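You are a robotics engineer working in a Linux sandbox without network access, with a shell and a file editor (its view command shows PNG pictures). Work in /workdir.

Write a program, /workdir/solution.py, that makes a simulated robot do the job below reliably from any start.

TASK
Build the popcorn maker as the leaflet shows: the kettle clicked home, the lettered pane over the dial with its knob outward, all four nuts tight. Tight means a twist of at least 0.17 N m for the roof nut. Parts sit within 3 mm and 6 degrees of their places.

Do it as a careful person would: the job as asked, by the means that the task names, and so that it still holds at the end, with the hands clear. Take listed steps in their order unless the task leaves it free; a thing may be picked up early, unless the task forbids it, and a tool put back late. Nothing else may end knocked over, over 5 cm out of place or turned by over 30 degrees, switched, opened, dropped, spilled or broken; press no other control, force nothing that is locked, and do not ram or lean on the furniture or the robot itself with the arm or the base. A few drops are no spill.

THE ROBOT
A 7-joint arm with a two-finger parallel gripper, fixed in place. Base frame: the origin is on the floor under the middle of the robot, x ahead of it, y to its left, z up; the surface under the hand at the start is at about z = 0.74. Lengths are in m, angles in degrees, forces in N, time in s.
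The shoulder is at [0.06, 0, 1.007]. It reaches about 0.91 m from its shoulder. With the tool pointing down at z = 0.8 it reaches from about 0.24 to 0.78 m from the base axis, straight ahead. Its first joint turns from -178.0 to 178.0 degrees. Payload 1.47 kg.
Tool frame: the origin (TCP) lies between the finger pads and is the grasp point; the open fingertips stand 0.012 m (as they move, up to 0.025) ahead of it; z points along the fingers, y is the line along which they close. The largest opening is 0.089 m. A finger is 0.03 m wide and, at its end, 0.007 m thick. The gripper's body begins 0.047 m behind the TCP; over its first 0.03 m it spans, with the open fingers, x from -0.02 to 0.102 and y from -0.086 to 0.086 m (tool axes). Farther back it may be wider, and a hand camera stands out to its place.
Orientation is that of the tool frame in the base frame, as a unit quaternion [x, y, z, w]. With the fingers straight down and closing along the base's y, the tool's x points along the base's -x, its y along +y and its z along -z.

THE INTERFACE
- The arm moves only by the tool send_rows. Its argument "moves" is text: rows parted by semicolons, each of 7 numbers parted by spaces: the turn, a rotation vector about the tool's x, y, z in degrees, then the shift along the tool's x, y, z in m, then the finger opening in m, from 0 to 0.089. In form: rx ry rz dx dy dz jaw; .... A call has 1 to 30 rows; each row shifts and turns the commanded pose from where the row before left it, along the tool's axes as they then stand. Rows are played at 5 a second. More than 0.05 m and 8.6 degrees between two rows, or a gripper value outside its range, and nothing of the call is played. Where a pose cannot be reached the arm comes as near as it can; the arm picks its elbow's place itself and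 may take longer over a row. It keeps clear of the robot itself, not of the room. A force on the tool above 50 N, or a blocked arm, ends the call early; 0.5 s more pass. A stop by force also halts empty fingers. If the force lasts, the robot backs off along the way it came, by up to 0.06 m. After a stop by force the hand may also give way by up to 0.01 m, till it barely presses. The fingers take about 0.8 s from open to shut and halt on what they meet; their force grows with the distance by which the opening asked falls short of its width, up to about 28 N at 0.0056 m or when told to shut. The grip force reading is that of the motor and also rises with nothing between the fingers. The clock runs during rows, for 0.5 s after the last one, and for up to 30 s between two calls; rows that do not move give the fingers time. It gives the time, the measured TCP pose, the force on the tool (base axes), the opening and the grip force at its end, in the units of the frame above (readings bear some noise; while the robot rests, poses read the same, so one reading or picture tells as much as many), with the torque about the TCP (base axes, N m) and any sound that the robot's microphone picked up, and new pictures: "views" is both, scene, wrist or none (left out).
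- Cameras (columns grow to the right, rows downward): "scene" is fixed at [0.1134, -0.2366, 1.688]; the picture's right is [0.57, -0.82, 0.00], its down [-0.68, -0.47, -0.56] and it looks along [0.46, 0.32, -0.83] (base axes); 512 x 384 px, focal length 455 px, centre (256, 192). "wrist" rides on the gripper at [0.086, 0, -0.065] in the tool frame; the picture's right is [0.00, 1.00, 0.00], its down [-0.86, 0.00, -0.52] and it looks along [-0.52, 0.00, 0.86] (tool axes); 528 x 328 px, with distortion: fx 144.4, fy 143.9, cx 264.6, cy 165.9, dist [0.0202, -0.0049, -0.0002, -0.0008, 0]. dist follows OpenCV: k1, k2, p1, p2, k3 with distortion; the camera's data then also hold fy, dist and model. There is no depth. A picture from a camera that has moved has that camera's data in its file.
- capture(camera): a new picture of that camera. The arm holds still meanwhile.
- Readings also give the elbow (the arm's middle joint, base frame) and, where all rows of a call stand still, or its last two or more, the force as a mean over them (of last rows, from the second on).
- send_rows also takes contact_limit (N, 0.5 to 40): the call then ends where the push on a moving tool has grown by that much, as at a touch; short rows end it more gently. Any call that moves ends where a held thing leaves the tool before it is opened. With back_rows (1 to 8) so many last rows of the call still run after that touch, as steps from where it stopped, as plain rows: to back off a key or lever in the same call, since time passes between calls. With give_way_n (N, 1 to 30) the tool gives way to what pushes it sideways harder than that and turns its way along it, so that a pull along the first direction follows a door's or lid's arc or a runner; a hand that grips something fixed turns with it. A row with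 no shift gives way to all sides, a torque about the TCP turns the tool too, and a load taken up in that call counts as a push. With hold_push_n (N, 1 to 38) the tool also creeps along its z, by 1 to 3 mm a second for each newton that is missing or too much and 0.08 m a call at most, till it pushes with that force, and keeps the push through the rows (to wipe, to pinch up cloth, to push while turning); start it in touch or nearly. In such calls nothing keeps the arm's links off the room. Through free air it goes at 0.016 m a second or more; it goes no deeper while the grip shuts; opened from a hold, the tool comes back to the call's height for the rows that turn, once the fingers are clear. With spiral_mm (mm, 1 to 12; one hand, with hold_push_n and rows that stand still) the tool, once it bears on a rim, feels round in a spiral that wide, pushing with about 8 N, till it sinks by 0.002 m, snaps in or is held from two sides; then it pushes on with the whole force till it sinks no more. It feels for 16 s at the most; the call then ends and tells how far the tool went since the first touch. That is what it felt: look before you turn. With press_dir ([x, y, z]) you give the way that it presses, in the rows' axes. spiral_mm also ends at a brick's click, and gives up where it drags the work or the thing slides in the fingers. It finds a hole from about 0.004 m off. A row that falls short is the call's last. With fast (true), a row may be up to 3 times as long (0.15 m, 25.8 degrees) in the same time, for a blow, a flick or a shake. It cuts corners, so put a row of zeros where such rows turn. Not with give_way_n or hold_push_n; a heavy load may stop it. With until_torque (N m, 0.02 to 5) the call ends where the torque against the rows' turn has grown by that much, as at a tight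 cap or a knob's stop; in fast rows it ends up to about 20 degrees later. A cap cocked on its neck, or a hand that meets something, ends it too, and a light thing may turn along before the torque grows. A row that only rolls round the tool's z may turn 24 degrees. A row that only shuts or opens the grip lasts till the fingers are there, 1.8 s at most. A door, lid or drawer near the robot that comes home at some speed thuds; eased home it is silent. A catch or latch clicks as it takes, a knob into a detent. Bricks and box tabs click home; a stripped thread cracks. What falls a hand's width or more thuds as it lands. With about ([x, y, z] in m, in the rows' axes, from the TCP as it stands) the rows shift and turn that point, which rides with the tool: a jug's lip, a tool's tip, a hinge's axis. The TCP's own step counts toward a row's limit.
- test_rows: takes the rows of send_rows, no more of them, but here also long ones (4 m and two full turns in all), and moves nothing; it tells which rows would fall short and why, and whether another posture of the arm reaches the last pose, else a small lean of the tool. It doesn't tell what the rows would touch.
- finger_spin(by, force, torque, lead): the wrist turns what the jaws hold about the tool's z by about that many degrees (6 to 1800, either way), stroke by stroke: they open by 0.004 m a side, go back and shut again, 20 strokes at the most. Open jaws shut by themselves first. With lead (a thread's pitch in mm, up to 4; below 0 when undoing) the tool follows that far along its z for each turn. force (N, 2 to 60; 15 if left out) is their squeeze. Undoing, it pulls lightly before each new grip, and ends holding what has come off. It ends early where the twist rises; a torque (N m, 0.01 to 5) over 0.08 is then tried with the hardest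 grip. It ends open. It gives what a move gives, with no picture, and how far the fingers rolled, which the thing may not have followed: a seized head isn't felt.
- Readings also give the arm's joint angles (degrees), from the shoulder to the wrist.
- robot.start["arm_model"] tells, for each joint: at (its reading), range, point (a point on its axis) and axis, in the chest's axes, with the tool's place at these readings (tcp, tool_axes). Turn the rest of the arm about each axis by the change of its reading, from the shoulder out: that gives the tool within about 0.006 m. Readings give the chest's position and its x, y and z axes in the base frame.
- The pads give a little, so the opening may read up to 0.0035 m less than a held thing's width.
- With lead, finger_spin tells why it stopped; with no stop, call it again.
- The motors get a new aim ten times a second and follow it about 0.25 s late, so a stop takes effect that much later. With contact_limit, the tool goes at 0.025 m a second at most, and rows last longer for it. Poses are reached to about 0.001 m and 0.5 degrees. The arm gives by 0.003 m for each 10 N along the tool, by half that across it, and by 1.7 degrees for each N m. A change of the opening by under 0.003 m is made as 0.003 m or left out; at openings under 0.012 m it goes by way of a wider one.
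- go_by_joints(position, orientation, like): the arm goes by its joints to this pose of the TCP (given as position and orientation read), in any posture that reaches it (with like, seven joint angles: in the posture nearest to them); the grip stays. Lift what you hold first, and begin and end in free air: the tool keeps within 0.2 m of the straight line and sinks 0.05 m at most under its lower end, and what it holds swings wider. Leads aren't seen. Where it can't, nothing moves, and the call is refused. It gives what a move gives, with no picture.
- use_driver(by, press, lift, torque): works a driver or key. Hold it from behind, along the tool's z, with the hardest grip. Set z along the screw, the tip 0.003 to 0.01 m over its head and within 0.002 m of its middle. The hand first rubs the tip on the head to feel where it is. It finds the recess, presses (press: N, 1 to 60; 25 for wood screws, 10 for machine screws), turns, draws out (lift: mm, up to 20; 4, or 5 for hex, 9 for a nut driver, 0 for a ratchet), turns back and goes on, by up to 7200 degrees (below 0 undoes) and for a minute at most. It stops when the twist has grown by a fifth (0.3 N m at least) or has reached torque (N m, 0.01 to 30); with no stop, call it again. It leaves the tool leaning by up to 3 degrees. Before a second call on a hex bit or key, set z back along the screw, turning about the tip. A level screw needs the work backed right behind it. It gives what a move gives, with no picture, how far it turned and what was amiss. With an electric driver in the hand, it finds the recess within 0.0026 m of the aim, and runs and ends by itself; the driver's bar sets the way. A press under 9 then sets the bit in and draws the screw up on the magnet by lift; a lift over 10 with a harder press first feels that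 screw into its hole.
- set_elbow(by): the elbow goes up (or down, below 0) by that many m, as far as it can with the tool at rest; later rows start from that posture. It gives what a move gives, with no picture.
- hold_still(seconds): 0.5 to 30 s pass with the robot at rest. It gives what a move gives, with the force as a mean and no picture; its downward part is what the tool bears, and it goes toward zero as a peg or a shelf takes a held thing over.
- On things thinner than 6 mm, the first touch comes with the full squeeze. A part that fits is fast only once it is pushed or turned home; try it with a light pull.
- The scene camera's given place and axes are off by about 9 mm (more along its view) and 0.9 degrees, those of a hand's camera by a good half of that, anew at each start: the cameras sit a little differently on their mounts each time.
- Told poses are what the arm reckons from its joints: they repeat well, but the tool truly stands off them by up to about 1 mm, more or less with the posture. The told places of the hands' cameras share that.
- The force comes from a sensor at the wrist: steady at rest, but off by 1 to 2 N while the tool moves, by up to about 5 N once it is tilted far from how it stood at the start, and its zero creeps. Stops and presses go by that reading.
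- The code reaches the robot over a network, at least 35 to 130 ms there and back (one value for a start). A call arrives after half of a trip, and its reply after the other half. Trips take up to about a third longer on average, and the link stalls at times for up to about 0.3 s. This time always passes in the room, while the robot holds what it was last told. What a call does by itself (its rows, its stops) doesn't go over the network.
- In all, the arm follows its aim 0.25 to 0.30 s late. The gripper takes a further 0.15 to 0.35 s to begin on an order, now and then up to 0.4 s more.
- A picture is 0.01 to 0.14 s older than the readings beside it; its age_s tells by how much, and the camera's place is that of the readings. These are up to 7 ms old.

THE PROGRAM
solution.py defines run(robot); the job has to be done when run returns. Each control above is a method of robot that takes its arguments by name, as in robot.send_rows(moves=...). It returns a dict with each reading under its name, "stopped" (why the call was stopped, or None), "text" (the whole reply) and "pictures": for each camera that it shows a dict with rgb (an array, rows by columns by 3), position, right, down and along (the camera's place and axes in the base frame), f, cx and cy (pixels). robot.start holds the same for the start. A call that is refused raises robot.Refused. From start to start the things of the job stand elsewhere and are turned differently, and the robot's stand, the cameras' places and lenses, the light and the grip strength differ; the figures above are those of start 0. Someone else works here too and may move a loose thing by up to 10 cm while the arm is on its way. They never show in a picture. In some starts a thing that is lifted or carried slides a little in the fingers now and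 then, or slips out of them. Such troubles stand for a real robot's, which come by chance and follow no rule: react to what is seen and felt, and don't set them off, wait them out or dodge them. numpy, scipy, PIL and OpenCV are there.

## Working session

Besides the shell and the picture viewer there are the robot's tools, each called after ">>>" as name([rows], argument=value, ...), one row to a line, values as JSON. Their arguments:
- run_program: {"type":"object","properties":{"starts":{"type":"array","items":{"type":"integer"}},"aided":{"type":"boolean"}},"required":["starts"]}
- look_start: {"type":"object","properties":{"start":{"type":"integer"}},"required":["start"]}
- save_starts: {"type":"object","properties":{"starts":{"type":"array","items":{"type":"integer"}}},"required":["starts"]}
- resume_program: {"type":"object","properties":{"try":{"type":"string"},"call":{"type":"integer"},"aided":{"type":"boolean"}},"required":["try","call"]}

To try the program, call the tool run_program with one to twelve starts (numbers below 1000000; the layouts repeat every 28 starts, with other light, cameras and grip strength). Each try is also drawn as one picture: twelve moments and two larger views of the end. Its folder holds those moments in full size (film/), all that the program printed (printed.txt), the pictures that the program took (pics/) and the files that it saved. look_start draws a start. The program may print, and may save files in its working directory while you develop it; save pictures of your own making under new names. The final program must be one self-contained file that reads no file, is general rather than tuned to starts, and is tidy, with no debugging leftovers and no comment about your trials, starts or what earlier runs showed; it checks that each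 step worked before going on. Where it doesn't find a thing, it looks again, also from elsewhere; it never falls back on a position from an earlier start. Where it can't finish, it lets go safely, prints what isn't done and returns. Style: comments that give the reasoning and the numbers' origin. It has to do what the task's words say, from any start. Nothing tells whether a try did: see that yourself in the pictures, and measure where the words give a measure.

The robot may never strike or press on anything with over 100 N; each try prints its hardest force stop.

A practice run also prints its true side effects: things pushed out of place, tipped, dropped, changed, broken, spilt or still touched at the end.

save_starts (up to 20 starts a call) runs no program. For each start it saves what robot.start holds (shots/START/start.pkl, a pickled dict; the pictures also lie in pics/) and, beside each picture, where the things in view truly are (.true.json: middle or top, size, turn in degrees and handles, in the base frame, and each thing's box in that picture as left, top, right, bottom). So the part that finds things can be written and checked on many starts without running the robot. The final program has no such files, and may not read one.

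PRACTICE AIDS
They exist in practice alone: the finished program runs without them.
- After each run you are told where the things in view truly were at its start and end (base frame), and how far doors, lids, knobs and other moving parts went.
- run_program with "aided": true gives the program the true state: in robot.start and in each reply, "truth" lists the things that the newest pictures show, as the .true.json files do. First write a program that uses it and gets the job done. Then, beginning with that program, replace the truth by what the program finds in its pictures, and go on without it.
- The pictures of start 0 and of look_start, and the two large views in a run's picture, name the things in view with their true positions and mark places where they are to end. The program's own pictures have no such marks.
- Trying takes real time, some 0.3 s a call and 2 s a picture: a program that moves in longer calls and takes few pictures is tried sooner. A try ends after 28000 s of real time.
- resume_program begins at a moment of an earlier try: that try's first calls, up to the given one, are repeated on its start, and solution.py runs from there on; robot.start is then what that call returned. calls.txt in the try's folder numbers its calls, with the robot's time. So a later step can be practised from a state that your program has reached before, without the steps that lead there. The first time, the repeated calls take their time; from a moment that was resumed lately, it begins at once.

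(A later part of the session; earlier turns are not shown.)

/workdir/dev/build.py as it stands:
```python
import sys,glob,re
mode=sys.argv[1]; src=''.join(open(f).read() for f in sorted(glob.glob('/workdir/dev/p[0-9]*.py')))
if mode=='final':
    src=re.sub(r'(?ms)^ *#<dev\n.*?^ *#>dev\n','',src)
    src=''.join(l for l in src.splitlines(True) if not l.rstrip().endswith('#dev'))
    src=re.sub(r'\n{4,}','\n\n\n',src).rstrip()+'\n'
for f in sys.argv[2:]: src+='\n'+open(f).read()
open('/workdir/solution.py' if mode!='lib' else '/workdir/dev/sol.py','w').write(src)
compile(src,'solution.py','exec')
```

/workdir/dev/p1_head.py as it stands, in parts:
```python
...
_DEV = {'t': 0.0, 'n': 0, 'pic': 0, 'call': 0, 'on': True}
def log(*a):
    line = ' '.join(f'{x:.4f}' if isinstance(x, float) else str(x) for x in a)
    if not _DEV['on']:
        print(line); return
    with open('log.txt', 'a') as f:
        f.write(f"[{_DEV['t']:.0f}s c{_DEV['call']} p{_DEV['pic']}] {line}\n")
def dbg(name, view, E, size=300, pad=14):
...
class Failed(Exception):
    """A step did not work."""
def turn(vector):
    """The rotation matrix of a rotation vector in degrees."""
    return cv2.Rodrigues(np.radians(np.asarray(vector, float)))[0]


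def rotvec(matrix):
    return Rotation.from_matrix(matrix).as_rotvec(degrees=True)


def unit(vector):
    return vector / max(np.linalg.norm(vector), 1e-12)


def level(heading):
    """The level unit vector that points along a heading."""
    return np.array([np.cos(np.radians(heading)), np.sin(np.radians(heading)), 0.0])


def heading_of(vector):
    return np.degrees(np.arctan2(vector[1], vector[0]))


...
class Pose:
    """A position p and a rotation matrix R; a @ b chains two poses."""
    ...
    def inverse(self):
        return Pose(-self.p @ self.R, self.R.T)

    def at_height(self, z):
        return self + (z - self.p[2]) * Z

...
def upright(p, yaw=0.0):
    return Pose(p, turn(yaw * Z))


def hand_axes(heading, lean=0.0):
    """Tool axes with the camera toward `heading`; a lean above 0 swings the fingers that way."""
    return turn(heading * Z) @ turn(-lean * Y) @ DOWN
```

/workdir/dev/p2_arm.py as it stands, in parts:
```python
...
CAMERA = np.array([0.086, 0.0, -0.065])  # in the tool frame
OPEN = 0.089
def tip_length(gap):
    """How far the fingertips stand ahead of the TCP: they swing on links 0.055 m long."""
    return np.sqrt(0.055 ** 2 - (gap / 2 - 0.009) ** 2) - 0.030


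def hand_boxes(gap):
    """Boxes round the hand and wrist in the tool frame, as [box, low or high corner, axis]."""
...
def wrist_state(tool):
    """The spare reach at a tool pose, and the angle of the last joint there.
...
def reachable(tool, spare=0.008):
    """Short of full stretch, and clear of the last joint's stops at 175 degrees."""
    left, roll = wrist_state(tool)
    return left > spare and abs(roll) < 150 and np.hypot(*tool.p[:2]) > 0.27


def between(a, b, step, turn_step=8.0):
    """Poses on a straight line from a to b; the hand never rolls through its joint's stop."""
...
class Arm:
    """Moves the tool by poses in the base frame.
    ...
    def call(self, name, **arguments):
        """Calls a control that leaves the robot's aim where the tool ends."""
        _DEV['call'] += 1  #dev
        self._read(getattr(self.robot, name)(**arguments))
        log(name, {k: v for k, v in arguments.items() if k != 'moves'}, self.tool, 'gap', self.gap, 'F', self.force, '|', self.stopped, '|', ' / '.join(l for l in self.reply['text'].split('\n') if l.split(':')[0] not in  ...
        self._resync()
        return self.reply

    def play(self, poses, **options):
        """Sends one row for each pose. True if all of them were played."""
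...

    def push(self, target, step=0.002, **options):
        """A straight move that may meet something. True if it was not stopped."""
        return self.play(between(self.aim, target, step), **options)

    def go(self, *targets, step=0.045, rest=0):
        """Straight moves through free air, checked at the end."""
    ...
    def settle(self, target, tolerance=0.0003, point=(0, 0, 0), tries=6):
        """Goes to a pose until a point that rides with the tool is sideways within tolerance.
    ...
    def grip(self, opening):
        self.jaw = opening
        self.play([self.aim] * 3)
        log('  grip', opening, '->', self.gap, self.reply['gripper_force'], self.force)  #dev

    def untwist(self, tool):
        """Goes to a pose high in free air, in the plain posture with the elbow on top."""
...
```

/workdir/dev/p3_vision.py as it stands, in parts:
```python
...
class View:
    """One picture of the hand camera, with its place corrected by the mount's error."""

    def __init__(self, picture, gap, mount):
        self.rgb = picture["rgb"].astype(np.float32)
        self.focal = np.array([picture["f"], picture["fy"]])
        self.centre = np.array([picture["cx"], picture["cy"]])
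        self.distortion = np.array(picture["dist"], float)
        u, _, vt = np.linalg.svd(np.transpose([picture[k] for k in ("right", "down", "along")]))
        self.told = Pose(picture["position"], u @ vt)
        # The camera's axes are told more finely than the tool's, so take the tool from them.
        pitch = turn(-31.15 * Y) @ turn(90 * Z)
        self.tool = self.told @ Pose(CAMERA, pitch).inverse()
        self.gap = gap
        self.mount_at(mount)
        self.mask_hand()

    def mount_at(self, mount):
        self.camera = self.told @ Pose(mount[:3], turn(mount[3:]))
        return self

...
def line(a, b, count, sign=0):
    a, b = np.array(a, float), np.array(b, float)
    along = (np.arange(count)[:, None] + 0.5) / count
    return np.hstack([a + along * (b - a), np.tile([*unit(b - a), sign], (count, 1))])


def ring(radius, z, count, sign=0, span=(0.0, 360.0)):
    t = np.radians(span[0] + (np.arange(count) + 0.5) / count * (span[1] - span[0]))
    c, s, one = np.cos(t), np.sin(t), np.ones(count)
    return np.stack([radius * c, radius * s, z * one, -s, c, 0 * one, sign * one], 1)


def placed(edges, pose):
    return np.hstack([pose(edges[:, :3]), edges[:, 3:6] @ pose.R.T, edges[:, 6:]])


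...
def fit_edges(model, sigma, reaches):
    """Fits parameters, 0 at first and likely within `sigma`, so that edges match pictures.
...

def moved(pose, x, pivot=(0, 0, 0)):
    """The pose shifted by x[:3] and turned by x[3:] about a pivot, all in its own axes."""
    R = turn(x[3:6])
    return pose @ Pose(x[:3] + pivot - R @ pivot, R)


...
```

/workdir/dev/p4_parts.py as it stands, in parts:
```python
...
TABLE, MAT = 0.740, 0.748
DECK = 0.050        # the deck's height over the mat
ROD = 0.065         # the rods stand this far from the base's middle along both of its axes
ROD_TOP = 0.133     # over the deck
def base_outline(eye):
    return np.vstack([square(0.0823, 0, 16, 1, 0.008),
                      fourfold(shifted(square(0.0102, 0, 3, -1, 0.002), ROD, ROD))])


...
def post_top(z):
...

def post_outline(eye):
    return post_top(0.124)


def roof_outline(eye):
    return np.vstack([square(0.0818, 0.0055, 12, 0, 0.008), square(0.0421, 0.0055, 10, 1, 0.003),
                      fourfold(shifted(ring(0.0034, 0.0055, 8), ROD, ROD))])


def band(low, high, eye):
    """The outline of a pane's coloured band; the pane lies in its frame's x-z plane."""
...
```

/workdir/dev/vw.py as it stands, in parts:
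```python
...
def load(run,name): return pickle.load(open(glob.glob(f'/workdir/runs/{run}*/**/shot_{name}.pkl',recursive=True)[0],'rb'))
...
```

View /workdir/runs/008_start8/film.png

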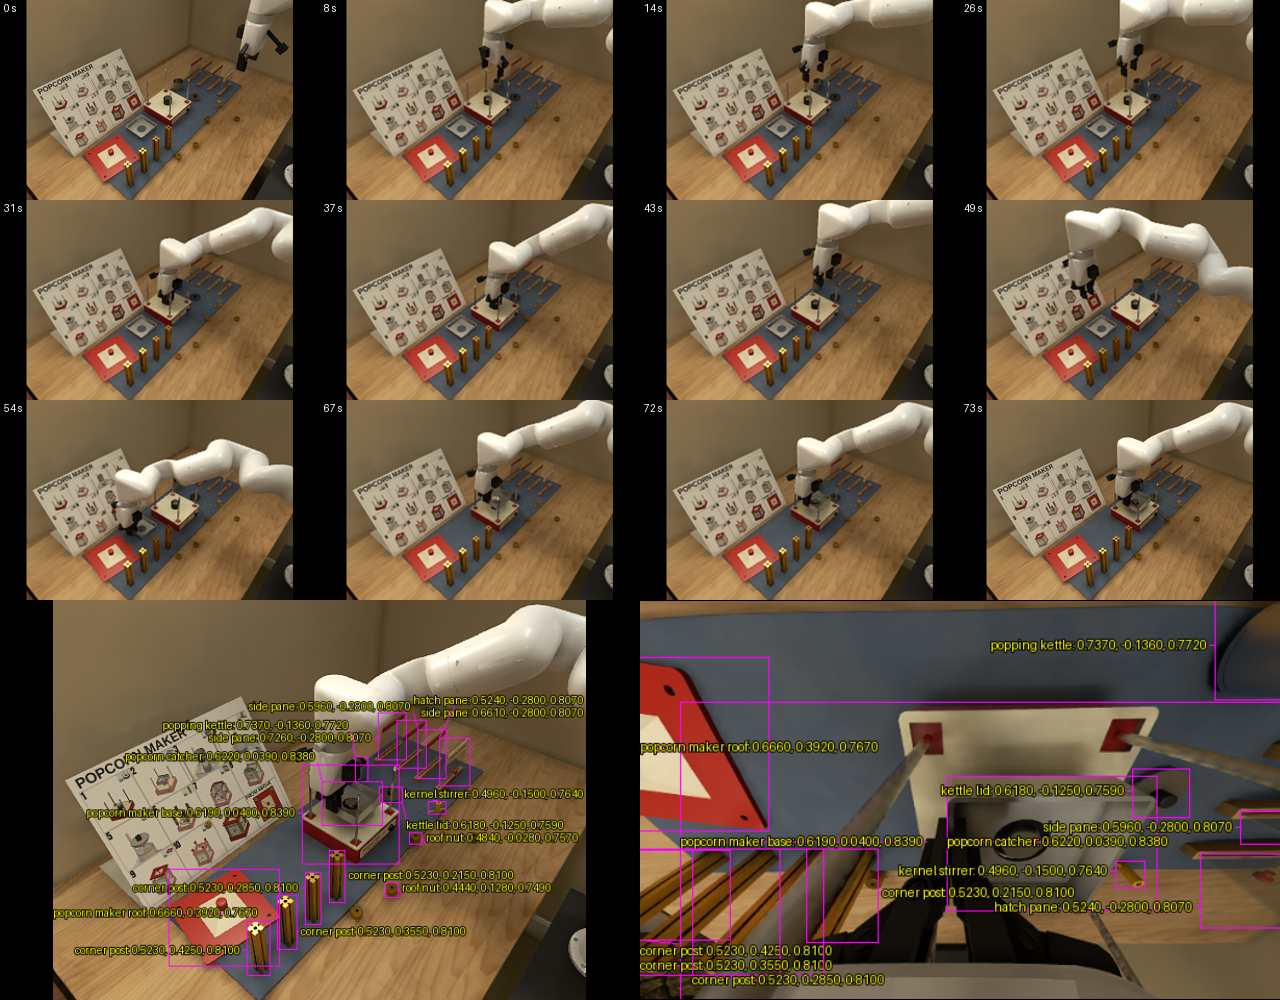

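```bash
cd /workdir && cat runs/008_start8/calls.txt | cut -c1-150 | tail -22; python3 -c "
import json,pickle,glob,numpy as np
t=json.load(open(glob.glob('shots/8/pics/*scene*.true.json')[0]))
print(type(t))
for x in (t if isinstance(t,list) else t.get('things')): print({k:v for k,v in x.items() if k!='box'})
from scipy.spatial.transform import Rotation
for s in range(0,28,3):
    d=pickle.load(open(f'shots/{s}/start.pkl','rb'))
    R=Rotation.from_quat(d['orientation']).as_matrix(); p=d['pictures']['wrist']
    print(s, np.round((np.array(p['position'])-d['position'])@R,4), np.round(np.array(p['along'])@R,4), p['f'],p['fy'],p['cx'],p['cy'])
"; cat tmp/tab.py
```

```text
38 49.1 s send_rows
39 50.6 s send_rows
40 51.8 s send_rows
41 52.6 s send_rows
42 53.4 s send_rows
43 54.1 s send_rows
44 54.9 s send_rows
45 55.7 s send_rows
46 57.6 s send_rows
47 59.2 s send_rows
48 59.3 s capture
49 61.6 s send_rows
50 64.0 s send_rows
51 67.0 s send_rows
52 67.0 s capture
53 67.8 s send_rows
54 68.6 s send_rows
55 69.3 s send_rows
56 70.1 s send_rows
57 70.9 s send_rows
58 72.5 s send_rows
59 72.5 s capture
<class 'dict'>
{'name': 'popcorn maker base', 'centre': [0.664, 0.04, 0.839], 'size': [0.164, 0.172, 0.183], 'yaw': -90.0, 'tilt': 0, 'foot_top_z': [0.748, 0.931]}
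{'name': 'popcorn catcher', 'centre': [0.678, 0.21, 0.76], 'size': [0.1, 0.1, 0.024], 'yaw': -90.0, 'tilt': 0, 'foot_top_z': [0.748, 0.772]}
{'name': 'kernel stirrer', 'centre': [0.496, -0.15, 0.764], 'size': [0.045, 0.014, 0.032], 'yaw': -123.0, 'tilt': 0, 'foot_top_z': [0.748, 0.78]}
{'name': 'kettle lid', 'centre': [0.618, -0.125, 0.759], 'size': [0.058, 0.058, 0.023], 'yaw': -90.0, 'tilt': 0, 'foot_top_z': [0.748, 0.771]}
{'name': 'corner post', 'centre': [0.523, 0.425, 0.81], 'size': [0.02, 0.02, 0.124], 'yaw': -90.0, 'tilt': 0, 'foot_top_z': [0.748, 0.872]}
{'name': 'corner post', 'centre': [0.523, 0.355, 0.81], 'size': [0.02, 0.02, 0.124], 'yaw': -90.0, 'tilt': 0, 'foot_top_z': [0.748, 0.872]}
{'name': 'corner post', 'centre': [0.523, 0.285, 0.81], 'size': [0.02, 0.02, 0.124], 'yaw': -90.0, 'tilt': 0, 'foot_top_z': [0.748, 0.872]}
{'name': 'corner post', 'centre': [0.523, 0.215, 0.81], 'size': [0.02, 0.02, 0.124], 'yaw': -90.0, 'tilt': 0, 'foot_top_z': [0.748, 0.872]}
{'name': 'side pane', 'centre': [0.726, -0.28, 0.807], 'size': [0.117, 0.003, 0.119], 'yaw': -90.0, 'tilt': 2, 'foot_top_z': [0.748, 0.867]}
{'name': 'side pane', 'centre': [0.661, -0.28, 0.807], 'size': [0.117, 0.003, 0.119], 'yaw': -90.0, 'tilt': 2, 'foot_top_z': [0.748, 0.867]}
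{'name': 'side pane', 'centre': [0.596, -0.28, 0.807], 'size': [0.117, 0.003, 0.119], 'yaw': -90.0, 'tilt': 2, 'foot_top_z': [0.748, 0.867]}
{'name': 'hatch pane', 'centre': [0.525, -0.28, 0.807], 'size': [0.117, 0.015, 0.119], 'yaw': -90.0, 'tilt': 2, 'foot_top_z': [0.747, 0.867]}
{'name': 'popcorn maker roof', 'centre': [0.666, 0.392, 0.767], 'size': [0.164, 0.164, 0.038], 'yaw': 170.0, 'tilt': 0, 'foot_top_z': [0.748, 0.786]}
{'name': 'popping kettle', 'centre': [0.737, -0.136, 0.772], 'size': [0.056, 0.056, 0.048], 'yaw': 151.0, 'tilt': 0, 'foot_top_z': [0.748, 0.796]}
{'name': 'roof nut', 'centre': [0.484, -0.028, 0.757], 'size': [0.025, 0.025, 0.018], 'yaw': -44.0, 'tilt': 0, 'foot_top_z': [0.748, 0.766]}
{'name': 'roof nut', 'centre': [0.444, 0.128, 0.749], 'size': [0.025, 0.025, 0.018], 'yaw': -139.0, 'tilt': 0, 'foot_top_z': [0.74, 0.758]}
0 [ 0.0876  0.0001 -0.0645] [-0.5174  0.0009  0.8557] 144.4 143.9 264.6 165.9
3 [ 0.0874 -0.0002 -0.0644] [-5.168e-01  6.000e-04  8.561e-01] 144.4 143.9 264.6 165.9
6 [ 0.0851  0.0008 -0.0648] [-5.173e-01 -1.000e-04  8.558e-01] 144.4 143.9 264.6 165.9
9 [ 0.0859  0.0008 -0.0648] [-5.173e-01 -3.000e-04  8.558e-01] 144.4 143.9 264.6 165.9
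12 [ 0.086   0.0017 -0.065 ] [-0.517  -0.001   0.8559] 144.4 143.9 264.6 165.9
15 [ 0.0864  0.0008 -0.0648] [-5.184e-01 -1.000e-04  8.552e-01] 144.4 143.9 264.6 165.9
18 [ 0.0873 -0.0012 -0.0645] [-5.178e-01  8.000e-04  8.555e-01] 144.4 143.9 264.6 165.9
21 [ 0.086   0.0012 -0.0646] [-5.181e-01 -4.000e-04  8.553e-01] 144.4 143.9 264.6 165.9
24 [ 0.0857 -0.0009 -0.0644] [-5.169e-01  5.000e-04  8.560e-01] 144.4 143.9 264.6 165.9
27 [ 0.0863  0.0014 -0.0647] [-0.518  -0.      0.8555] 144.4 143.9 264.6 165.9
import json,pickle,collections
T={}
for i in range(28):
    seen={}
    for c in ['scene','wrist']:
        for t in json.load(open(f'shots/{i}/pics/000_{c}.true.json'))['things']:
            seen[(t['name'],tuple(t['centre']))]=t
    T[i]=list(seen.values())
names=sorted({t['name'] for i in T for t in T[i]})
print(names)
for n in names:
    print('==',n)
    for i in T:
        L=[t for t in T[i] if t['name']==n]
        if n in('corner post','side pane'): L=L[:1]+L[-1:]
        print(i,' | '.join(f"{t['centre'][0]:.3f} {t['centre'][1]:.3f} {t['centre'][2]:.3f} y{t['yaw']:.0f} t{t['tilt']}" for t in L))
```

```bash
cd /workdir && cat > dev/x2.py <<'EOF'
def run(robot):
    a=Arm(robot); a.jaw=0.0
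    def snap():
        r=robot.capture(camera='wrist'); p=r['pictures']['wrist']
        log('cam',np.round((np.array(p['position'])-a.tool.p)@a.tool.R*1e3,2), np.round(np.array(p['along'])@a.tool.R,4), list(r.keys()))
    snap()
    a.play([a.aim]*3,hold_push_n=3,spiral_mm=4)
    log(a.reply['text']); snap()
    a.push(a.aim.at_height(0.8338),contact_limit=4)
    a.grip(0.02); a.go(a.aim+0.16*Z,rest=1); snap()
    for p,h in (((.5,-.2,1.0),-40),((.5,.3,.95),60),((.4,0,.9),0)):
        a.go(Pose(p,hand_axes(h)),rest=1); snap(); a.call('hold_still',seconds=1); snap()
EOF
python3 dev/build.py dev dev/x2.py
```

```text
(no output)
```

>>> resume_program(try="008_start8", call=58)

```text
start 8: the program ran to its end; ended at 99 s after 19 calls; force stops 0; side effects: none; picture: runs/009_start8/film.png
truly, at the start (base frame, m): popcorn maker base middle [0.664, 0.04, 0.839], turned -90.0 degrees; popcorn catcher middle [0.678, 0.21, 0.76], turned -90.0 degrees; kernel stirrer middle [0.496, -0.15, 0.764], turned -123.0 degrees; kettle lid middle [0.618, -0.125, 0.759], turned -90.0 degrees; corner post middle [0.523, 0.425, 0.81], turned -90.0 degrees; corner post middle [0.523, 0.355, 0.81], turned -90.0 degrees; corner post middle [0.523, 0.285, 0.81], turned -90.0 degrees; corner post middle [0.523, 0.215, 0.81], turned -90.0 degrees; side pane middle [0.726, -0.28, 0.807], turned -90.0 degrees; side pane middle [0.661, -0.28, 0.807], turned -90.0 degrees; side pane middle [0.596, -0.28, 0.807], turned -90.0 degrees; hatch pane middle [0.525, -0.28, 0.807], turned -90.0 degrees; popcorn maker roof middle [0.666, 0.392, 0.767], turned 170.0 degrees; popping kettle middle [0.737, -0.136, 0.772], turned 151.0 degrees; roof nut middle [0.484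, -0.028, 0.757], turned -44.0 degrees; roof nut middle [0.444, 0.128, 0.749], turned -139.0 degrees
truly, at the end (base frame, m): popcorn maker base middle [0.619, 0.04, 0.839], turned -90.0 degrees; popcorn catcher middle [0.624, 0.04, 0.81], turned -89.0 degrees; kernel stirrer middle [0.496, -0.15, 0.764], turned -123.0 degrees; kettle lid middle [0.618, -0.125, 0.759], turned -90.0 degrees; corner post middle [0.523, 0.425, 0.81], turned -90.0 degrees; corner post middle [0.523, 0.355, 0.81], turned -90.0 degrees; corner post middle [0.523, 0.285, 0.81], turned -90.0 degrees; corner post middle [0.523, 0.215, 0.81], turned -90.0 degrees; side pane middle [0.726, -0.28, 0.807], turned -90.0 degrees; side pane middle [0.661, -0.28, 0.807], turned -90.0 degrees; side pane middle [0.596, -0.28, 0.807], turned -90.0 degrees; hatch pane middle [0.524, -0.28, 0.807], turned -90.0 degrees; popcorn maker roof middle [0.666, 0.392, 0.767], turned 170.0 degrees; popping kettle middle [0.737, -0.136, 0.772], turned 151.0 degrees; roof nut middle [0.484, -0.028, 0.757], turned -44.0 degrees; roof nut middle [0.444, 0.128, 0.749], turned -139.0 degrees
```

```bash
cd /workdir && cut -c1-700 runs/009_start8/log.txt
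```

```text
[72s c0 p0] cam [ 85.19   0.13 -64.58] [-0.5197  0.002   0.8544] ['stopped', 'text', 'taken', 'pictures']
[82s c1 p0]   rows 3 {'hold_push_n': 3, 'spiral_mm': 4} off [  0.6   0.6 -27.7] <0.6367 0.0877 0.8329 yaw 0.6 tilt 179.5> gap 0.0029 F [-0.3  0.2  0.6] | stopped in row 3: it sank and bears again, or is held from two sides; the commanded pose is now the measured one | mean force: [-0.08, 0.24, 1.42] / ft_torque: [-0.07, -0.03, -0.01] / joints allow a turn about the tool's z of: [200.0, -210.0] / the tool went since the first touch: [0.0008, 0.0009, -0.0277] / stopped in row 3: it sank and bears again, or is held from two sides; the commanded pose is now the measured one
[82s c1 p0] time: 81.5
position: [0.6367, 0.0877, 0.8329]
orientation: [1.0, 0.005, -0.001, -0.004]
ft_force: [-0.3, 0.2, 0.6]
mean force: [-0.08, 0.24, 1.42]
ft_torque: [-0.07, -0.03, -0.01]
finger_gap: 0.0029
gripper_force: 25.0
joint angles: [4.8, 30.1, 4.3, 98.8, -2.1, 51.2, 9.3]
elbow: [0.2511, 0.0199, 1.2341]
joints allow a turn about the tool's z of: [200.0, -210.0]
the tool went since the first touch: [0.0008, 0.0009, -0.0277]
chest position: [0.0002, 0.0001, 1.0068]
chest axes: [[1.0, 0.0, 0.0], [0.0, 1.0, 0.0], [0.0, 0.0, 1.0]]
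stopped in row 3: it sank and bears again, or is held from two sides; the commanded pose is now the measured one
[82s c1 p0] cam [ 85.07   0.44 -64.57] [-0.5184  0.0015  0.8551] ['stopped', 'text', 'taken', 'pictures']
[82s c2 p0]   rows 1 {'contact_limit': 4} off [ 0.  -0.1 -0.5] <0.6367 0.0876 0.8333 yaw 0.6 tilt 179.4> gap 0.0029 F [ 0.1  0.2 -0.1] | None | ft_torque: [-0.02, 0.0, 0.01] / joints allow a turn about the tool's z of: [200.0, -210.0]
[84s c3 p0]   grip 0.0200 -> 0.0199 0.0000 [0.  0.3 0.4]
[86s c4 p0] cam [ 85.07   0.41 -64.67] [-0.5185  0.0016  0.8551] ['stopped', 'text', 'taken', 'pictures']
[88s c5 p0] cam [ 85.59   0.96 -64.68] [-0.5175  0.0026  0.8556] ['stopped', 'text', 'taken', 'pictures']
[90s c6 p0] hold_still {'seconds': 1} <0.4999 -0.2000 0.9996 yaw -39.8 tilt 179.8> gap 0.0199 F [0.1 0.4 0.6] | None | mean force: [0.17, 0.44, 0.54] / ft_torque: [-0.06, 0.02, 0.0]
[90s c6 p0] cam [ 85.57   1.17 -64.62] [-0.5179  0.0012  0.8554] ['stopped', 'text', 'taken', 'pictures']
[94s c7 p0] cam [ 85.02  -0.68 -65.09] [-0.5183 -0.0004  0.8552] ['stopped', 'text', 'taken', 'pictures']
[95s c8 p0] hold_still {'seconds': 1} <0.5014 0.3001 0.9488 yaw 59.7 tilt 179.5> gap 0.0199 F [-0.1  0.1  0.3] | None | mean force: [-0.12, 0.09, 0.27] / ft_torque: [-0.01, -0.01, 0.0]
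[95s c8 p0] cam [ 85.02  -0.68 -65.09] [-0.5181 -0.0009  0.8553] ['stopped', 'text', 'taken', 'pictures']
[98s c9 p0] cam [ 85.04   0.35 -64.74] [-0.518   0.0012  0.8554] ['stopped', 'text', 'taken', 'pictures']
[99s c10 p0] hold_still {'seconds': 1} <0.4013 -0.0001 0.8982 yaw 0.1 tilt 179.5> gap 0.0199 F [-0.1  0.1  0.7] | None | mean force: [-0.08, 0.08, 0.57] / ft_torque: [-0.02, 0.0, 0.0]
[99s c10 p0] cam [ 84.84   0.15 -64.84] [-0.5178  0.003   0.8556] ['stopped', 'text', 'taken', 'pictures']
```

```bash
cd /workdir
python3 - <<'EOF'
import re
s=open('dev/p3_vision.py').read()
s=s.replace('''    def __init__(self, picture, gap, mount):''','''    def __init__(self, picture, tcp, gap, mount):''')
s=s.replace('''        self.told = Pose(picture["position"], u @ vt)
        # The camera's axes are told more finely than the tool's, so take the tool from them.
        pitch = turn(-31.15 * Y) @ turn(90 * Z)
        self.tool = self.told @ Pose(CAMERA, pitch).inverse()
''','''        # The camera's axes are told more finely than the tool's, so take those from the
        # picture; the place comes from the arm, so that eye and hand share one frame.
        pitch = turn(-31.15 * Y) @ turn(90 * Z)
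        self.tool = Pose(tcp, u @ vt @ pitch.T)
        self.told = self.tool @ Pose(CAMERA, pitch)
''')
a=s.index('def moved(')
s=s[:a]+'''def moved(pose, x, about):
    """The pose shifted by x[:3] and turned by x[3:6] in the frame `about`."""
    return about @ Pose(x[:3], turn(x[3:6])) @ about.inverse() @ pose


def fit_pose(views, outline, pose, sigma, reaches=(3, 2, 1.5, 1.2), about=None):
    """Refines a thing's pose. outline(eye) gives its edges as seen from there, in its frame."""
    about = about or Pose(pose.p)
    samples = []

    def model(x, fresh):
        now = moved(pose, x, about)
        if fresh:
            samples[:] = [outline(now.inverse()(view.camera.p)) for view in views]
        return [(view, placed(edges, now)) for view, edges in zip(views, samples)]

    x, quality = fit_edges(model, sigma, reaches)
    return moved(pose, x, about), quality


'''
open('dev/p3_vision.py','w').write(s)

s=open('dev/p4_parts.py').read()
s=s.replace('''def post_outline(eye):
    return post_top(0.124)
''','''def post_outline(eye):
    edges = [post_top(0.124)] if eye[2] > 0.124 else []
    for quarter in QUARTERS:
        x, y, _ = quarter.inverse()(eye)
        if x > 0.010:
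            edges.append(placed(line((0.01, -0.009, 0), (0.01, 0.009, 0), 6), quarter))
        if (x > 0.010) != (y > 0.010):
            edges.append(placed(line((0.01, 0.01, 0), (0.01, 0.01, 0.124), 14), quarter))
    return np.vstack(edges)
''')
s=s.rstrip()+'''


def spread(low, high, step=0.005):
    return np.linspace(low, high, int(np.ceil((high - low) / step)) + 1)


def tube(radius, low, high):
    count = max(1, int(radius / 0.0008))
    return np.vstack([ring(radius, z, count)[:, :3] for z in spread(low, high)])


def block(half_x, half_y, low, high, step=0.005):
    axes = spread(-half_x, half_x, step), spread(-half_y, half_y, step), spread(low, high, step)
    return np.stack(np.meshgrid(*axes), -1).reshape(-1, 3)


def around(points):
    return np.vstack([quarter(points) for quarter in QUARTERS])


class Grip:
    """A way to hold a part: the tool's pose in the part's frame, and the width it grips."""

    def __init__(self, spot, width, depth, yaw, lean, penalty=0.0):
        """The pads close on `spot`, with the fingertips `depth` beyond it."""
        axes = hand_axes(yaw, lean)
        self.tool = Pose(spot - (tip_length(width) - depth) * axes[:, 2], axes)
        self.width, self.lean, self.penalty = width, lean, penalty


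ROUND, SQUARE, FLAT = range(0, 360, 15), range(0, 360, 90), (0, 180)
LEANS = (0, 12, 24, 36)


def grips_on(height, width, depth, yaws, leans=LEANS, penalty=0.0):
    return [Grip(height * Z, width, depth, yaw, lean, penalty) for yaw in yaws for lean in leans]


class Sort:
    """What like parts share: edges, points of the body, grips, and yaws that look the same."""

    def __init__(self, name, outline, body, grips, yaws):
        self.name, self.outline, self.grips, self.yaws = name, outline, grips, yaws
        self.body = np.vstack(body)


BASE = Sort("base", base_outline,
            [block(0.082, 0.082, -DECK, 0, 0.012), tube(0.020, 0, 0.028),
             around(tube(0.002, 0, ROD_TOP) + (ROD, ROD, 0))],
            grips_on(0.016, 0.040, 0.008, ROUND), [0])
CATCHER = Sort("catcher", catcher_outline,
               [block(0.05, 0.05, 0, 0.003, 0.01), around(block(0.05, 0, 0, 0.024) + 0.0485 * Y)],
               [Grip(quarter((along, 0.0485, 0.016)), 0.003, 0.008, quarter.yaw + yaw, lean)
                for quarter in QUARTERS for along in (-0.015, 0.015)
                for yaw in FLAT for lean in (0, 12)], SQUARE)
KETTLE = Sort("kettle", kettle_outline, [tube(0.028, 0, 0.048)],
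              grips_on(0.036, 0.056, 0.008, ROUND), ROUND)
STIRRER = Sort("stirrer", stirrer_outline, [tube(0.007, 0, 0.032), block(0.0225, 0.001, 0, 0.008)],
               grips_on(0.027, 0.014, 0.006, ROUND), ROUND)
LID = Sort("lid", lid_outline,
           [tube(radius, 0.010, 0.010) for radius in (0.013, 0.018, 0.023, 0.029)]
           + [tube(0.024, 0, 0.005), tube(0.008, 0.010, 0.023)],
           grips_on(0.018, 0.016, 0.0055, ROUND, [0]) + grips_on(0.018, 0.016, 0.003, ROUND, [12]),
           ROUND)
POST = Sort("post", post_outline, [block(0.01, 0.01, 0, 0.124, 0.007)],
            grips_on(0.112, 0.020, 0.010, SQUARE), SQUARE)
PANE_BODY = block(0.0585, 0, 0, 0.119, 0.007)
PANE_GRIPS = grips_on(0.109, 0.003, 0.010, FLAT, LEANS + (48,))
PANE = Sort("side pane", pane_outline, [PANE_BODY], PANE_GRIPS, FLAT)
HATCH = Sort("lettered pane", hatch_outline, [PANE_BODY], PANE_GRIPS, [0])
ROOF = Sort("roof", roof_outline,
            [block(0.082, 0.082, 0, 0.0055, 0.01), tube(0.016, 0.017, 0.017), tube(0.010, 0.02, 0.038)],
            grips_on(0.031, 0.020, 0.007, ROUND, [0]) + grips_on(0.031, 0.020, 0.005, ROUND, [12, 24]),
            SQUARE)
NUT = Sort("nut", nut_outline, [tube(0.0125, 0.004, 0.018), tube(0.0065, 0, 0)],
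           grips_on(0.012, 0.025, 0.006, ROUND, [0]), ROUND)


class Part:
    def __init__(self, sort, pose):
        self.sort, self.pose, self.built = sort, pose, False

    def points(self):
        return self.pose(self.sort.body)


'''
open('dev/p4_parts.py','w').write(s)
EOF
cat > dev/p6_hand.py <<'EOF'
# ---------------------------------------------------------------------------- handling

def clearance(tool, gap, points):
    """The distance from the hand to the nearest of some points."""
    local = tool.inverse()(points)
    local = local[(np.abs(local - (0.02, 0, -0.12)) < (0.11, 0.12, 0.18)).all(1)]
    if len(local) == 0:
        return 0.03
    boxes = hand_boxes(gap)
    outside = np.maximum(boxes[:, None, 0] - local, local - boxes[:, None, 1]).clip(0)
    return np.sqrt((outside ** 2).sum(2).min())


def lowest(tool, gap):
    """The height of the hand's lowest point."""
    boxes = hand_boxes(gap) * tool.R[2]
    return tool.p[2] + boxes.min(1).sum(1).min()


def within_reach(tool):
    """The pose, drawn in toward the robot as far as the arm needs."""
    while wrist_state(tool)[0] < 0.012 and np.hypot(*tool.p[:2]) > 0.4:
        tool = tool + -0.004 * level(heading_of(tool.p))
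    return tool


def rise(tool):
    """The way out from a grip: as near to straight up as the fingers' faces allow."""
    return unit(Z - tool.R[2, 1] * tool.R[:, 1])


def drawback(tool, gap, points, stroke):
    """A cost for working at a tool pose and up to `stroke` above it; infinite if we cannot."""
    top = tool + stroke * Z
    if not (reachable(tool) and reachable(top)):
        return np.inf
    room = clearance(tool, gap, points)
    if room < 0.002:
        return np.inf
    spare, roll = wrist_state(top)
    return ((max(0, 0.012 - room) / 0.005) ** 2 + (max(0, 0.04 - spare) / 0.02) ** 2
            + (roll / 110) ** 4 + (180 - tool.tilt) / 24)


class Hand:
    """Looks at parts, picks them up, carries them and sets them down."""

    def __init__(self, robot):
        self.arm = Arm(robot)
        self.mount = np.zeros(6)  # the camera's shift and turn from where it is said to be
        self.parts = []
        self.held = None          # the part in the fingers,
        self.hold = None          # and its pose in the tool frame

    def snap(self):
        _DEV['call'] += 1; _DEV['pic'] += 1  #dev
        picture = self.arm.robot.capture(camera="wrist")["pictures"]["wrist"]
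        view = View(picture, self.arm.tool.p, self.arm.gap, self.mount)
        #<dev
        view.number = _DEV['pic']
        with open('pics.txt', 'a') as f: f.write(_json.dumps({'n': _DEV['pic'], 'tcp': self.arm.tool.p.tolist(), 'gap': self.arm.gap, 'mount': self.mount.tolist(), 'held': self.held and self.held.sort.name, 'hold': self.held and [self.hold.p.tolist(), self.hold.R.tolist()]}) + '\n')
        #>dev
        return view

    def obstacles(self, but=None):
        return np.vstack([part.points() for part in self.parts if part not in (but, self.held)])

    def above_all(self, tool):
        """The pose raised until the hand and its load clear everything that stands."""
        bottom = lowest(tool, self.arm.jaw)
        if self.held:
            bottom = min(bottom, (tool @ self.hold)(self.held.sort.body)[:, 2].min())
        roofed = any(part.sort is ROOF and part.built for part in self.parts)
        skyline = MAT + DECK + ROD_TOP + (0.030 if roofed else 0)
        return tool + max(0, skyline + 0.015 - bottom) * Z

    def travel(self, target, rest=0):
        """Goes up, across and down to a pose."""
        def climb(tool):
            heights = spread(tool.p[2], self.above_all(tool).p[2], 0.04)
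            return [within_reach(tool.at_height(z)) for z in heights[1:]]

        up, down = [self.arm.aim] + climb(self.arm.aim), climb(target)[::-1] + [target]
        # A turn of the hand can swing its load lower than it hangs at either end.
        across = [within_reach(self.above_all(tool)) for tool in between(up[-1], down[0], 0.045)]
        self.arm.go(*up[1:], *across[:-1], *down, rest=rest)

    def look(self, camera, heading=0.0, lean=0.0):
        axes = hand_axes(heading, lean)
        self.travel(within_reach(Pose(camera - axes @ CAMERA, axes)), rest=1)
        return self.snap()

    def measure(self, part, views, sigma=(0.003, 0.003, 0.001, 0, 0, 3), **options):
        pose, quality = fit_pose(views, part.sort.outline, part.pose, sigma, **options)
        log('  measure', part.sort.name, pose, 'q', round(quality, 2), 'd', np.round((pose.p - part.pose.p) * 1e3, 1))  #dev
        for v in views: dbg(part.sort.name, v, placed(part.sort.outline(pose.inverse()(v.camera.p)), pose))  #dev
        part.pose = pose
        return quality

    def measure_held(self, view):
        """Follows a slide in the fingers: along their faces, or a turn about their closing line."""
        pads = view.tool @ Pose(0.015 * Z)
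        pose, quality = fit_pose([view], self.held.sort.outline, view.tool @ self.hold,
                                 (0.002, 0.0005, 0.002, 0.3, 2, 0.5), about=pads)
        hold = view.tool.inverse() @ pose
        log('  held', self.held.sort.name, pose, 'q', round(quality, 2), 'd', np.round((hold.p - self.hold.p) * 1e3, 1), np.round(rotvec(hold.R @ self.hold.R.T), 1))  #dev
        dbg('held', view, placed(self.held.sort.outline(pose.inverse()(view.camera.p)), pose))  #dev
        if quality > 0.6 and _DEV.get('usehold', 1):
            self.hold = hold

    def plan(self, part, goals, stroke):
        """The best grip and goal: reachable and clear both where the part is and where it goes."""
        others, known = self.obstacles(but=part), {}
        best, choice = np.inf, None
        for grip in part.sort.grips:
            tool = part.pose @ grip.tool
            if lowest(tool, grip.width) < part.points()[:, 2].min() + 0.002:
                continue
            first = grip.penalty + drawback(tool, min(OPEN, grip.width + 0.016), others, 0.05)
            for goal in goals if first < best else []:
                there = goal @ grip.tool
                key = np.round(np.append(there.p * 1000, there.R * 100)).astype(int).tobytes()
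                if key not in known:
                    known[key] = drawback(there, grip.width + 0.005, others, stroke)
                if first + known[key] < best:
                    best, choice = first + known[key], (grip, goal)
        log('plan', part.sort.name, part.pose, round(best, 2), choice and (part.pose @ choice[0].tool, choice[1] @ choice[0].tool))  #dev
        return choice

    def pick(self, part, grip):
        arm = self.arm
        arm.jaw = min(OPEN, grip.width + 0.016)
        tool = part.pose @ grip.tool
        self.travel(tool + 0.045 * rise(tool), rest=1)
        self.measure(part, [self.snap()])
        tool = part.pose @ grip.tool
        arm.go(tool + 0.025 * rise(tool))
        if not arm.push(tool, step=0.005, contact_limit=4):
            raise Failed(f"the fingers met something on their way to the {part.sort.name}")
        arm.settle(tool, 0.0005, tries=3)
        arm.grip(0)
        if not -0.004 < arm.gap - grip.width < 0.002 or arm.gap < 0.001:
            raise Failed(f"the fingers missed the {part.sort.name}")
        hold = arm.tool.inverse() @ part.pose
        # The fingers have drawn the part to the middle between them.
        spot = hold(grip.tool((0, 0, 0.015)))
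        self.held, self.hold = part, hold + -spot[1] * Y
        arm.go(arm.aim + 0.02 * Z, step=0.007, rest=1)
        self.measure_held(self.snap())

    def sunk(self, goal):
        """How far the held part still stands above its goal."""
        return (self.arm.tool @ self.hold).p[2] - goal.p[2]

    def feel(self, force, spiral=None):
        """Presses straight down, if need be feeling round for a hole."""
        options = {"spiral_mm": spiral} if spiral else {}
        self.arm.play([self.arm.aim] * 3, hold_push_n=force,
                      press_dir=(-self.arm.aim.R[2]).tolist(), **options)

    def release(self, width):
        arm = self.arm
        self.held.pose = arm.tool @ self.hold
        self.held = None
        arm.grip(width + 0.008)
        arm.go(arm.aim + 0.03 * rise(arm.aim), step=0.01, rest=1)


EOF
cat > dev/x3.py <<'EOF'
import pickle as _pk, glob as _gl
SORTS={s.name:s for s in (BASE,CATCHER,KETTLE,STIRRER,LID,POST,PANE,HATCH,ROOF,NUT)}
class Job(Hand):
    def save(s,k):
        _pk.dump(dict(k=k,t=s.arm.reply['time'],tcp=s.arm.tool.p,mount=s.mount,aim=(s.arm.aim.p,s.arm.aim.R),jaw=s.arm.jaw,dev=dict(_DEV),
          parts=[(p.sort.name,p.pose.p,p.pose.R,p.built) for p in s.parts]),open(f"ck_{k:02d}_c{_DEV['call']}.pkl",'wb'))
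    def load(s):
        for f in sorted(_gl.glob('/workdir/runs/*/ck_*.pkl'))[::-1]:
            d=_pk.load(open(f,'rb'))
            if abs(d['t']-s.arm.reply['time'])<0.3 and np.allclose(d['tcp'],s.arm.tool.p,atol=3e-4):
                s.mount=d['mount']; s.arm.aim=Pose(*d['aim']); s.arm.jaw=d['jaw']; _DEV['call']=d['dev']['call']
                for n,p,R,b in d['parts']:
                    s.parts.append(Part(SORTS[n],Pose(p,R))); s.parts[-1].built=b
                s.base=s.parts[0]; return d['k']
        raise Exception('no checkpoint')
    def calibrate(s):
        base=s.base.pose; views=[]
        for h,lean,out,z in [(-100,0,.11,.24),(-50,28,0,.22),(0,0,.06,.24),(50,28,0,.22),(100,0,.11,.24)]:
            views.append(s.look(base.p+out*level(h)+z*Z,h,lean))
        def model(x,fresh):
            E=placed(base_outline(None)[:(64 if coarse else None)],moved(base,x[:6],Pose(base.p))); return [(v.mount_at(s.mount+x[6:]),E) for v in views]
        for coarse,re in((True,(12,10,8,6,4)),(False,(2,1.5,1.2))):
            x,q=fit_edges(model,[.01,.01,.004,0,0,3,.01,.01,.01,1,1,1],re); base=moved(base,x[:6],Pose(base.p)); s.mount=s.mount+x[6:]
        log('cal',base,s.mount,q); s.base.pose=base
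    def setup(s,truth):
        a=s.arm
        names={'base':BASE,'catcher':CATCHER,'popping':KETTLE,'stirrer':STIRRER,'lid':LID,'post':POST,'side':PANE,'hatch':HATCH,'maker roof':ROOF,'nut':NUT}
        for k,sort in names.items():
            for t in truth:
                if k in t['name']:
                    p=upright([*t['centre'][:2],t['foot_top_z'][0]],t['yaw'])
                    if sort is BASE: p=upright(p.p+DECK*Z,t['yaw']-90); p=p+-0.004*p.R[:,0]
                    if sort is HATCH: p=p+0.006*X
                    s.parts.append(Part(sort,p))
        s.base=s.parts[0]
        a.untwist(Pose([0.45,0.05,1.06],hand_axes(0)))
        s.calibrate()
        g=Pose(s.base.pose.p+(0.008+tip_length(0.039))*Z,hand_axes(0)); a.jaw=0.055
        s.travel(g+0.04*Z); a.go(g,step=0.01); a.grip(0)
        a.push(a.aim+0.005*Z); a.push(a.aim+(-0.045*X),step=0.005); a.push(a.aim+(-0.005*Z))
        a.grip(0.055); s.base.pose=s.base.pose+(-0.045*X)
        s.see_base()
    def see_base(s):
        s.measure(s.base,[s.look(s.base.pose.p+.05*X+.24*Z)],(.003,.003,.0003,0,0,2))
    def put(s,sort,spot,yaw,entry,force=3,near=None):
        a=s.arm
        part=min((p for p in s.parts if p.sort is sort and not p.built),key=lambda p:np.hypot(*p.pose.p[:2]))
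        goals=[s.base.pose@upright(spot,yaw+y) for y in sort.yaws]
        grip,goal=s.plan(part,goals,entry+0.015)
        s.pick(part,grip)
        s.travel(goal@s.hold.inverse()+(entry+0.012)*Z,rest=1)
        v=s.snap(); s.measure_held(v)
        b=Part(BASE,s.base.pose); s.measure(b,[v],(.001,.001,.0003,0,0,1))
        tool=goal@s.hold.inverse()
        a.settle(tool+(entry+0.003)*Z,point=s.hold.p,tries=4)
        a.push(tool+(entry-0.004)*Z,step=0.0015,contact_limit=2); log('above goal',s.sunk(goal)*1e3)
        if a.stopped:
            s.feel(3,3); log('above goal',s.sunk(goal)*1e3)
        if s.sunk(goal)>0.001:
            tool=a.aim+-s.sunk(goal)*Z
            a.push(tool+-0.004*Z,step=0.004,contact_limit=4); log('above goal',s.sunk(goal)*1e3)
        if force>3:
            s.feel(force); log('above goal',s.sunk(goal)*1e3)
        log('rest at',s.base.pose.inverse()@a.tool@s.hold)
        s.release(grip.width); part.built=True
        s.measure(part,[s.snap()],(.002,.002,.002,1,1,2)); log('is at',s.base.pose.inverse()@part.pose)
def run(robot):
    j=Job(robot); k0=0
    if robot.start['time']>0: k0=j.load()
    steps=[lambda:j.setup(robot.start['truth']),
           lambda:j.put(CATCHER,(0,0,0),0,0.028),
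           lambda:j.put(KETTLE,(0,0,0.028),0,0.010,force=20),
           lambda:j.put(STIRRER,(0,0,0.034),0,0.032),
           lambda:j.put(LID,(0,0,0.072),0,0.008)]
    steps+=[lambda x=x,y=y:j.put(POST,(x*ROD,y*ROD,-0.002),0,ROD_TOP+0.002) for x,y in((-1,-1),(-1,1),(1,1),(1,-1))]
    for k in range(k0,len(steps)):
        j.save(k); log('=== step',k); steps[k]()
    j.save(len(steps))
EOF
sed -i 's/    def push(self, target, step=0.002, \*\*options):/    def push(self, target, step=0.002, **options):/' dev/p2_arm.py
python3 dev/build.py dev dev/x3.py && python3 dev/build.py lib && cd dev && python3 -c "
from sol import *
for s in (BASE,CATCHER,KETTLE,STIRRER,LID,POST,PANE,HATCH,ROOF,NUT): print(s.name,len(s.body),len(s.grips))"
```

```text
base 1749 96
catcher 746 32
kettle 385 96
stirrer 124 96
lid 202 48
post 304 16
side pane 324 10
lettered pane 324 10
roof 728 72
nut 68 24
```

>>> run_program(starts=[8], aided=true)

```text
start 8: the program crashed; ended at 113 s after 84 calls; force stops 0; side effects: popper stirrer is still touched; popper kettle is still touched; picture: runs/010_start8/film.png
truly, at the start (base frame, m): popcorn maker base middle [0.664, 0.04, 0.839], turned -90.0 degrees; popcorn catcher middle [0.678, 0.21, 0.76], turned -90.0 degrees; kernel stirrer middle [0.496, -0.15, 0.764], turned -123.0 degrees; kettle lid middle [0.618, -0.125, 0.759], turned -90.0 degrees; corner post middle [0.523, 0.425, 0.81], turned -90.0 degrees; corner post middle [0.523, 0.355, 0.81], turned -90.0 degrees; corner post middle [0.523, 0.285, 0.81], turned -90.0 degrees; corner post middle [0.523, 0.215, 0.81], turned -90.0 degrees; side pane middle [0.726, -0.28, 0.807], turned -90.0 degrees; side pane middle [0.661, -0.28, 0.807], turned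 -90.0 degrees; side pane middle [0.596, -0.28, 0.807], turned -90.0 degrees; hatch pane middle [0.525, -0.28, 0.807], turned -90.0 degrees; popcorn maker roof middle [0.666, 0.392, 0.767], turned 170.0 degrees; popping kettle middle [0.737, -0.136, 0.772], turned 151.0 degrees; roof nut middle [0.484, -0.028, 0.757], turned -44.0 degrees; roof nut middle [0.444, 0.128, 0.749], turned -139.0 degrees
truly, at the end (base frame, m): popcorn maker base middle [0.619, 0.039, 0.839], turned -90.0 degrees; popcorn catcher middle [0.623, 0.04, 0.81], turned -90.0 degrees; kernel stirrer middle [0.618, -0.125, 0.791], turned -127.0 degrees; kettle lid middle [0.618, -0.125, 0.759], turned -90.0 degrees; corner post middle [0.523, 0.425, 0.81], turned -90.0 degrees; corner post middle [0.523, 0.355, 0.81], turned -90.0 degrees; corner post middle [0.523, 0.285, 0.81], turned -90.0 degrees; corner post middle [0.523, 0.215, 0.81], turned -90.0 degrees; side pane middle [0.726, -0.28, 0.807], turned -90.0 degrees; side pane middle [0.661, -0.28, 0.807], turned -90.0 degrees; side pane middle [0.596, -0.28, 0.807], turned -90.0 degrees; hatch pane middle [0.524, -0.28, 0.807], turned -90.0 degrees; popcorn maker roof middle [0.666, 0.392, 0.767], turned 170.0 degrees; popping kettle middle [0.618, -0.125, 0.786], turned 165.0 degrees; roof nut middle [0.484, -0.028, 0.757], turned -44.0 degrees; roof nut middle [0.444, 0.128, 0.749], turned -139.0 degrees
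Traceback (most recent call last):
  File "solution.py", line 903, in run
    j.save(k); log('=== step',k); steps[k]()
                                  ~~~~~~~~^^
  File "solution.py", line 900, in <lambda>
    lambda:j.put(LID,(0,0,0.072),0,0.008)]
           ~~~~~^^^^^^^^^^^^^^^^^^^^^^^^^
  File "solution.py", line 876, in put
    s.pick(part,grip)
    ~~~~~~^^^^^^^^^^^
  File "solution.py", line 794, in pick
    arm.go(tool + 0.025 * rise(tool))
    ~~~~~~^^^^^^^^^^^^^^^^^^^^^^^^^^^
  File "solution.py", line 270, in go
    raise Failed("the arm does not reach a pose")
<run_path>.Failed: the arm does not reach a pose
```

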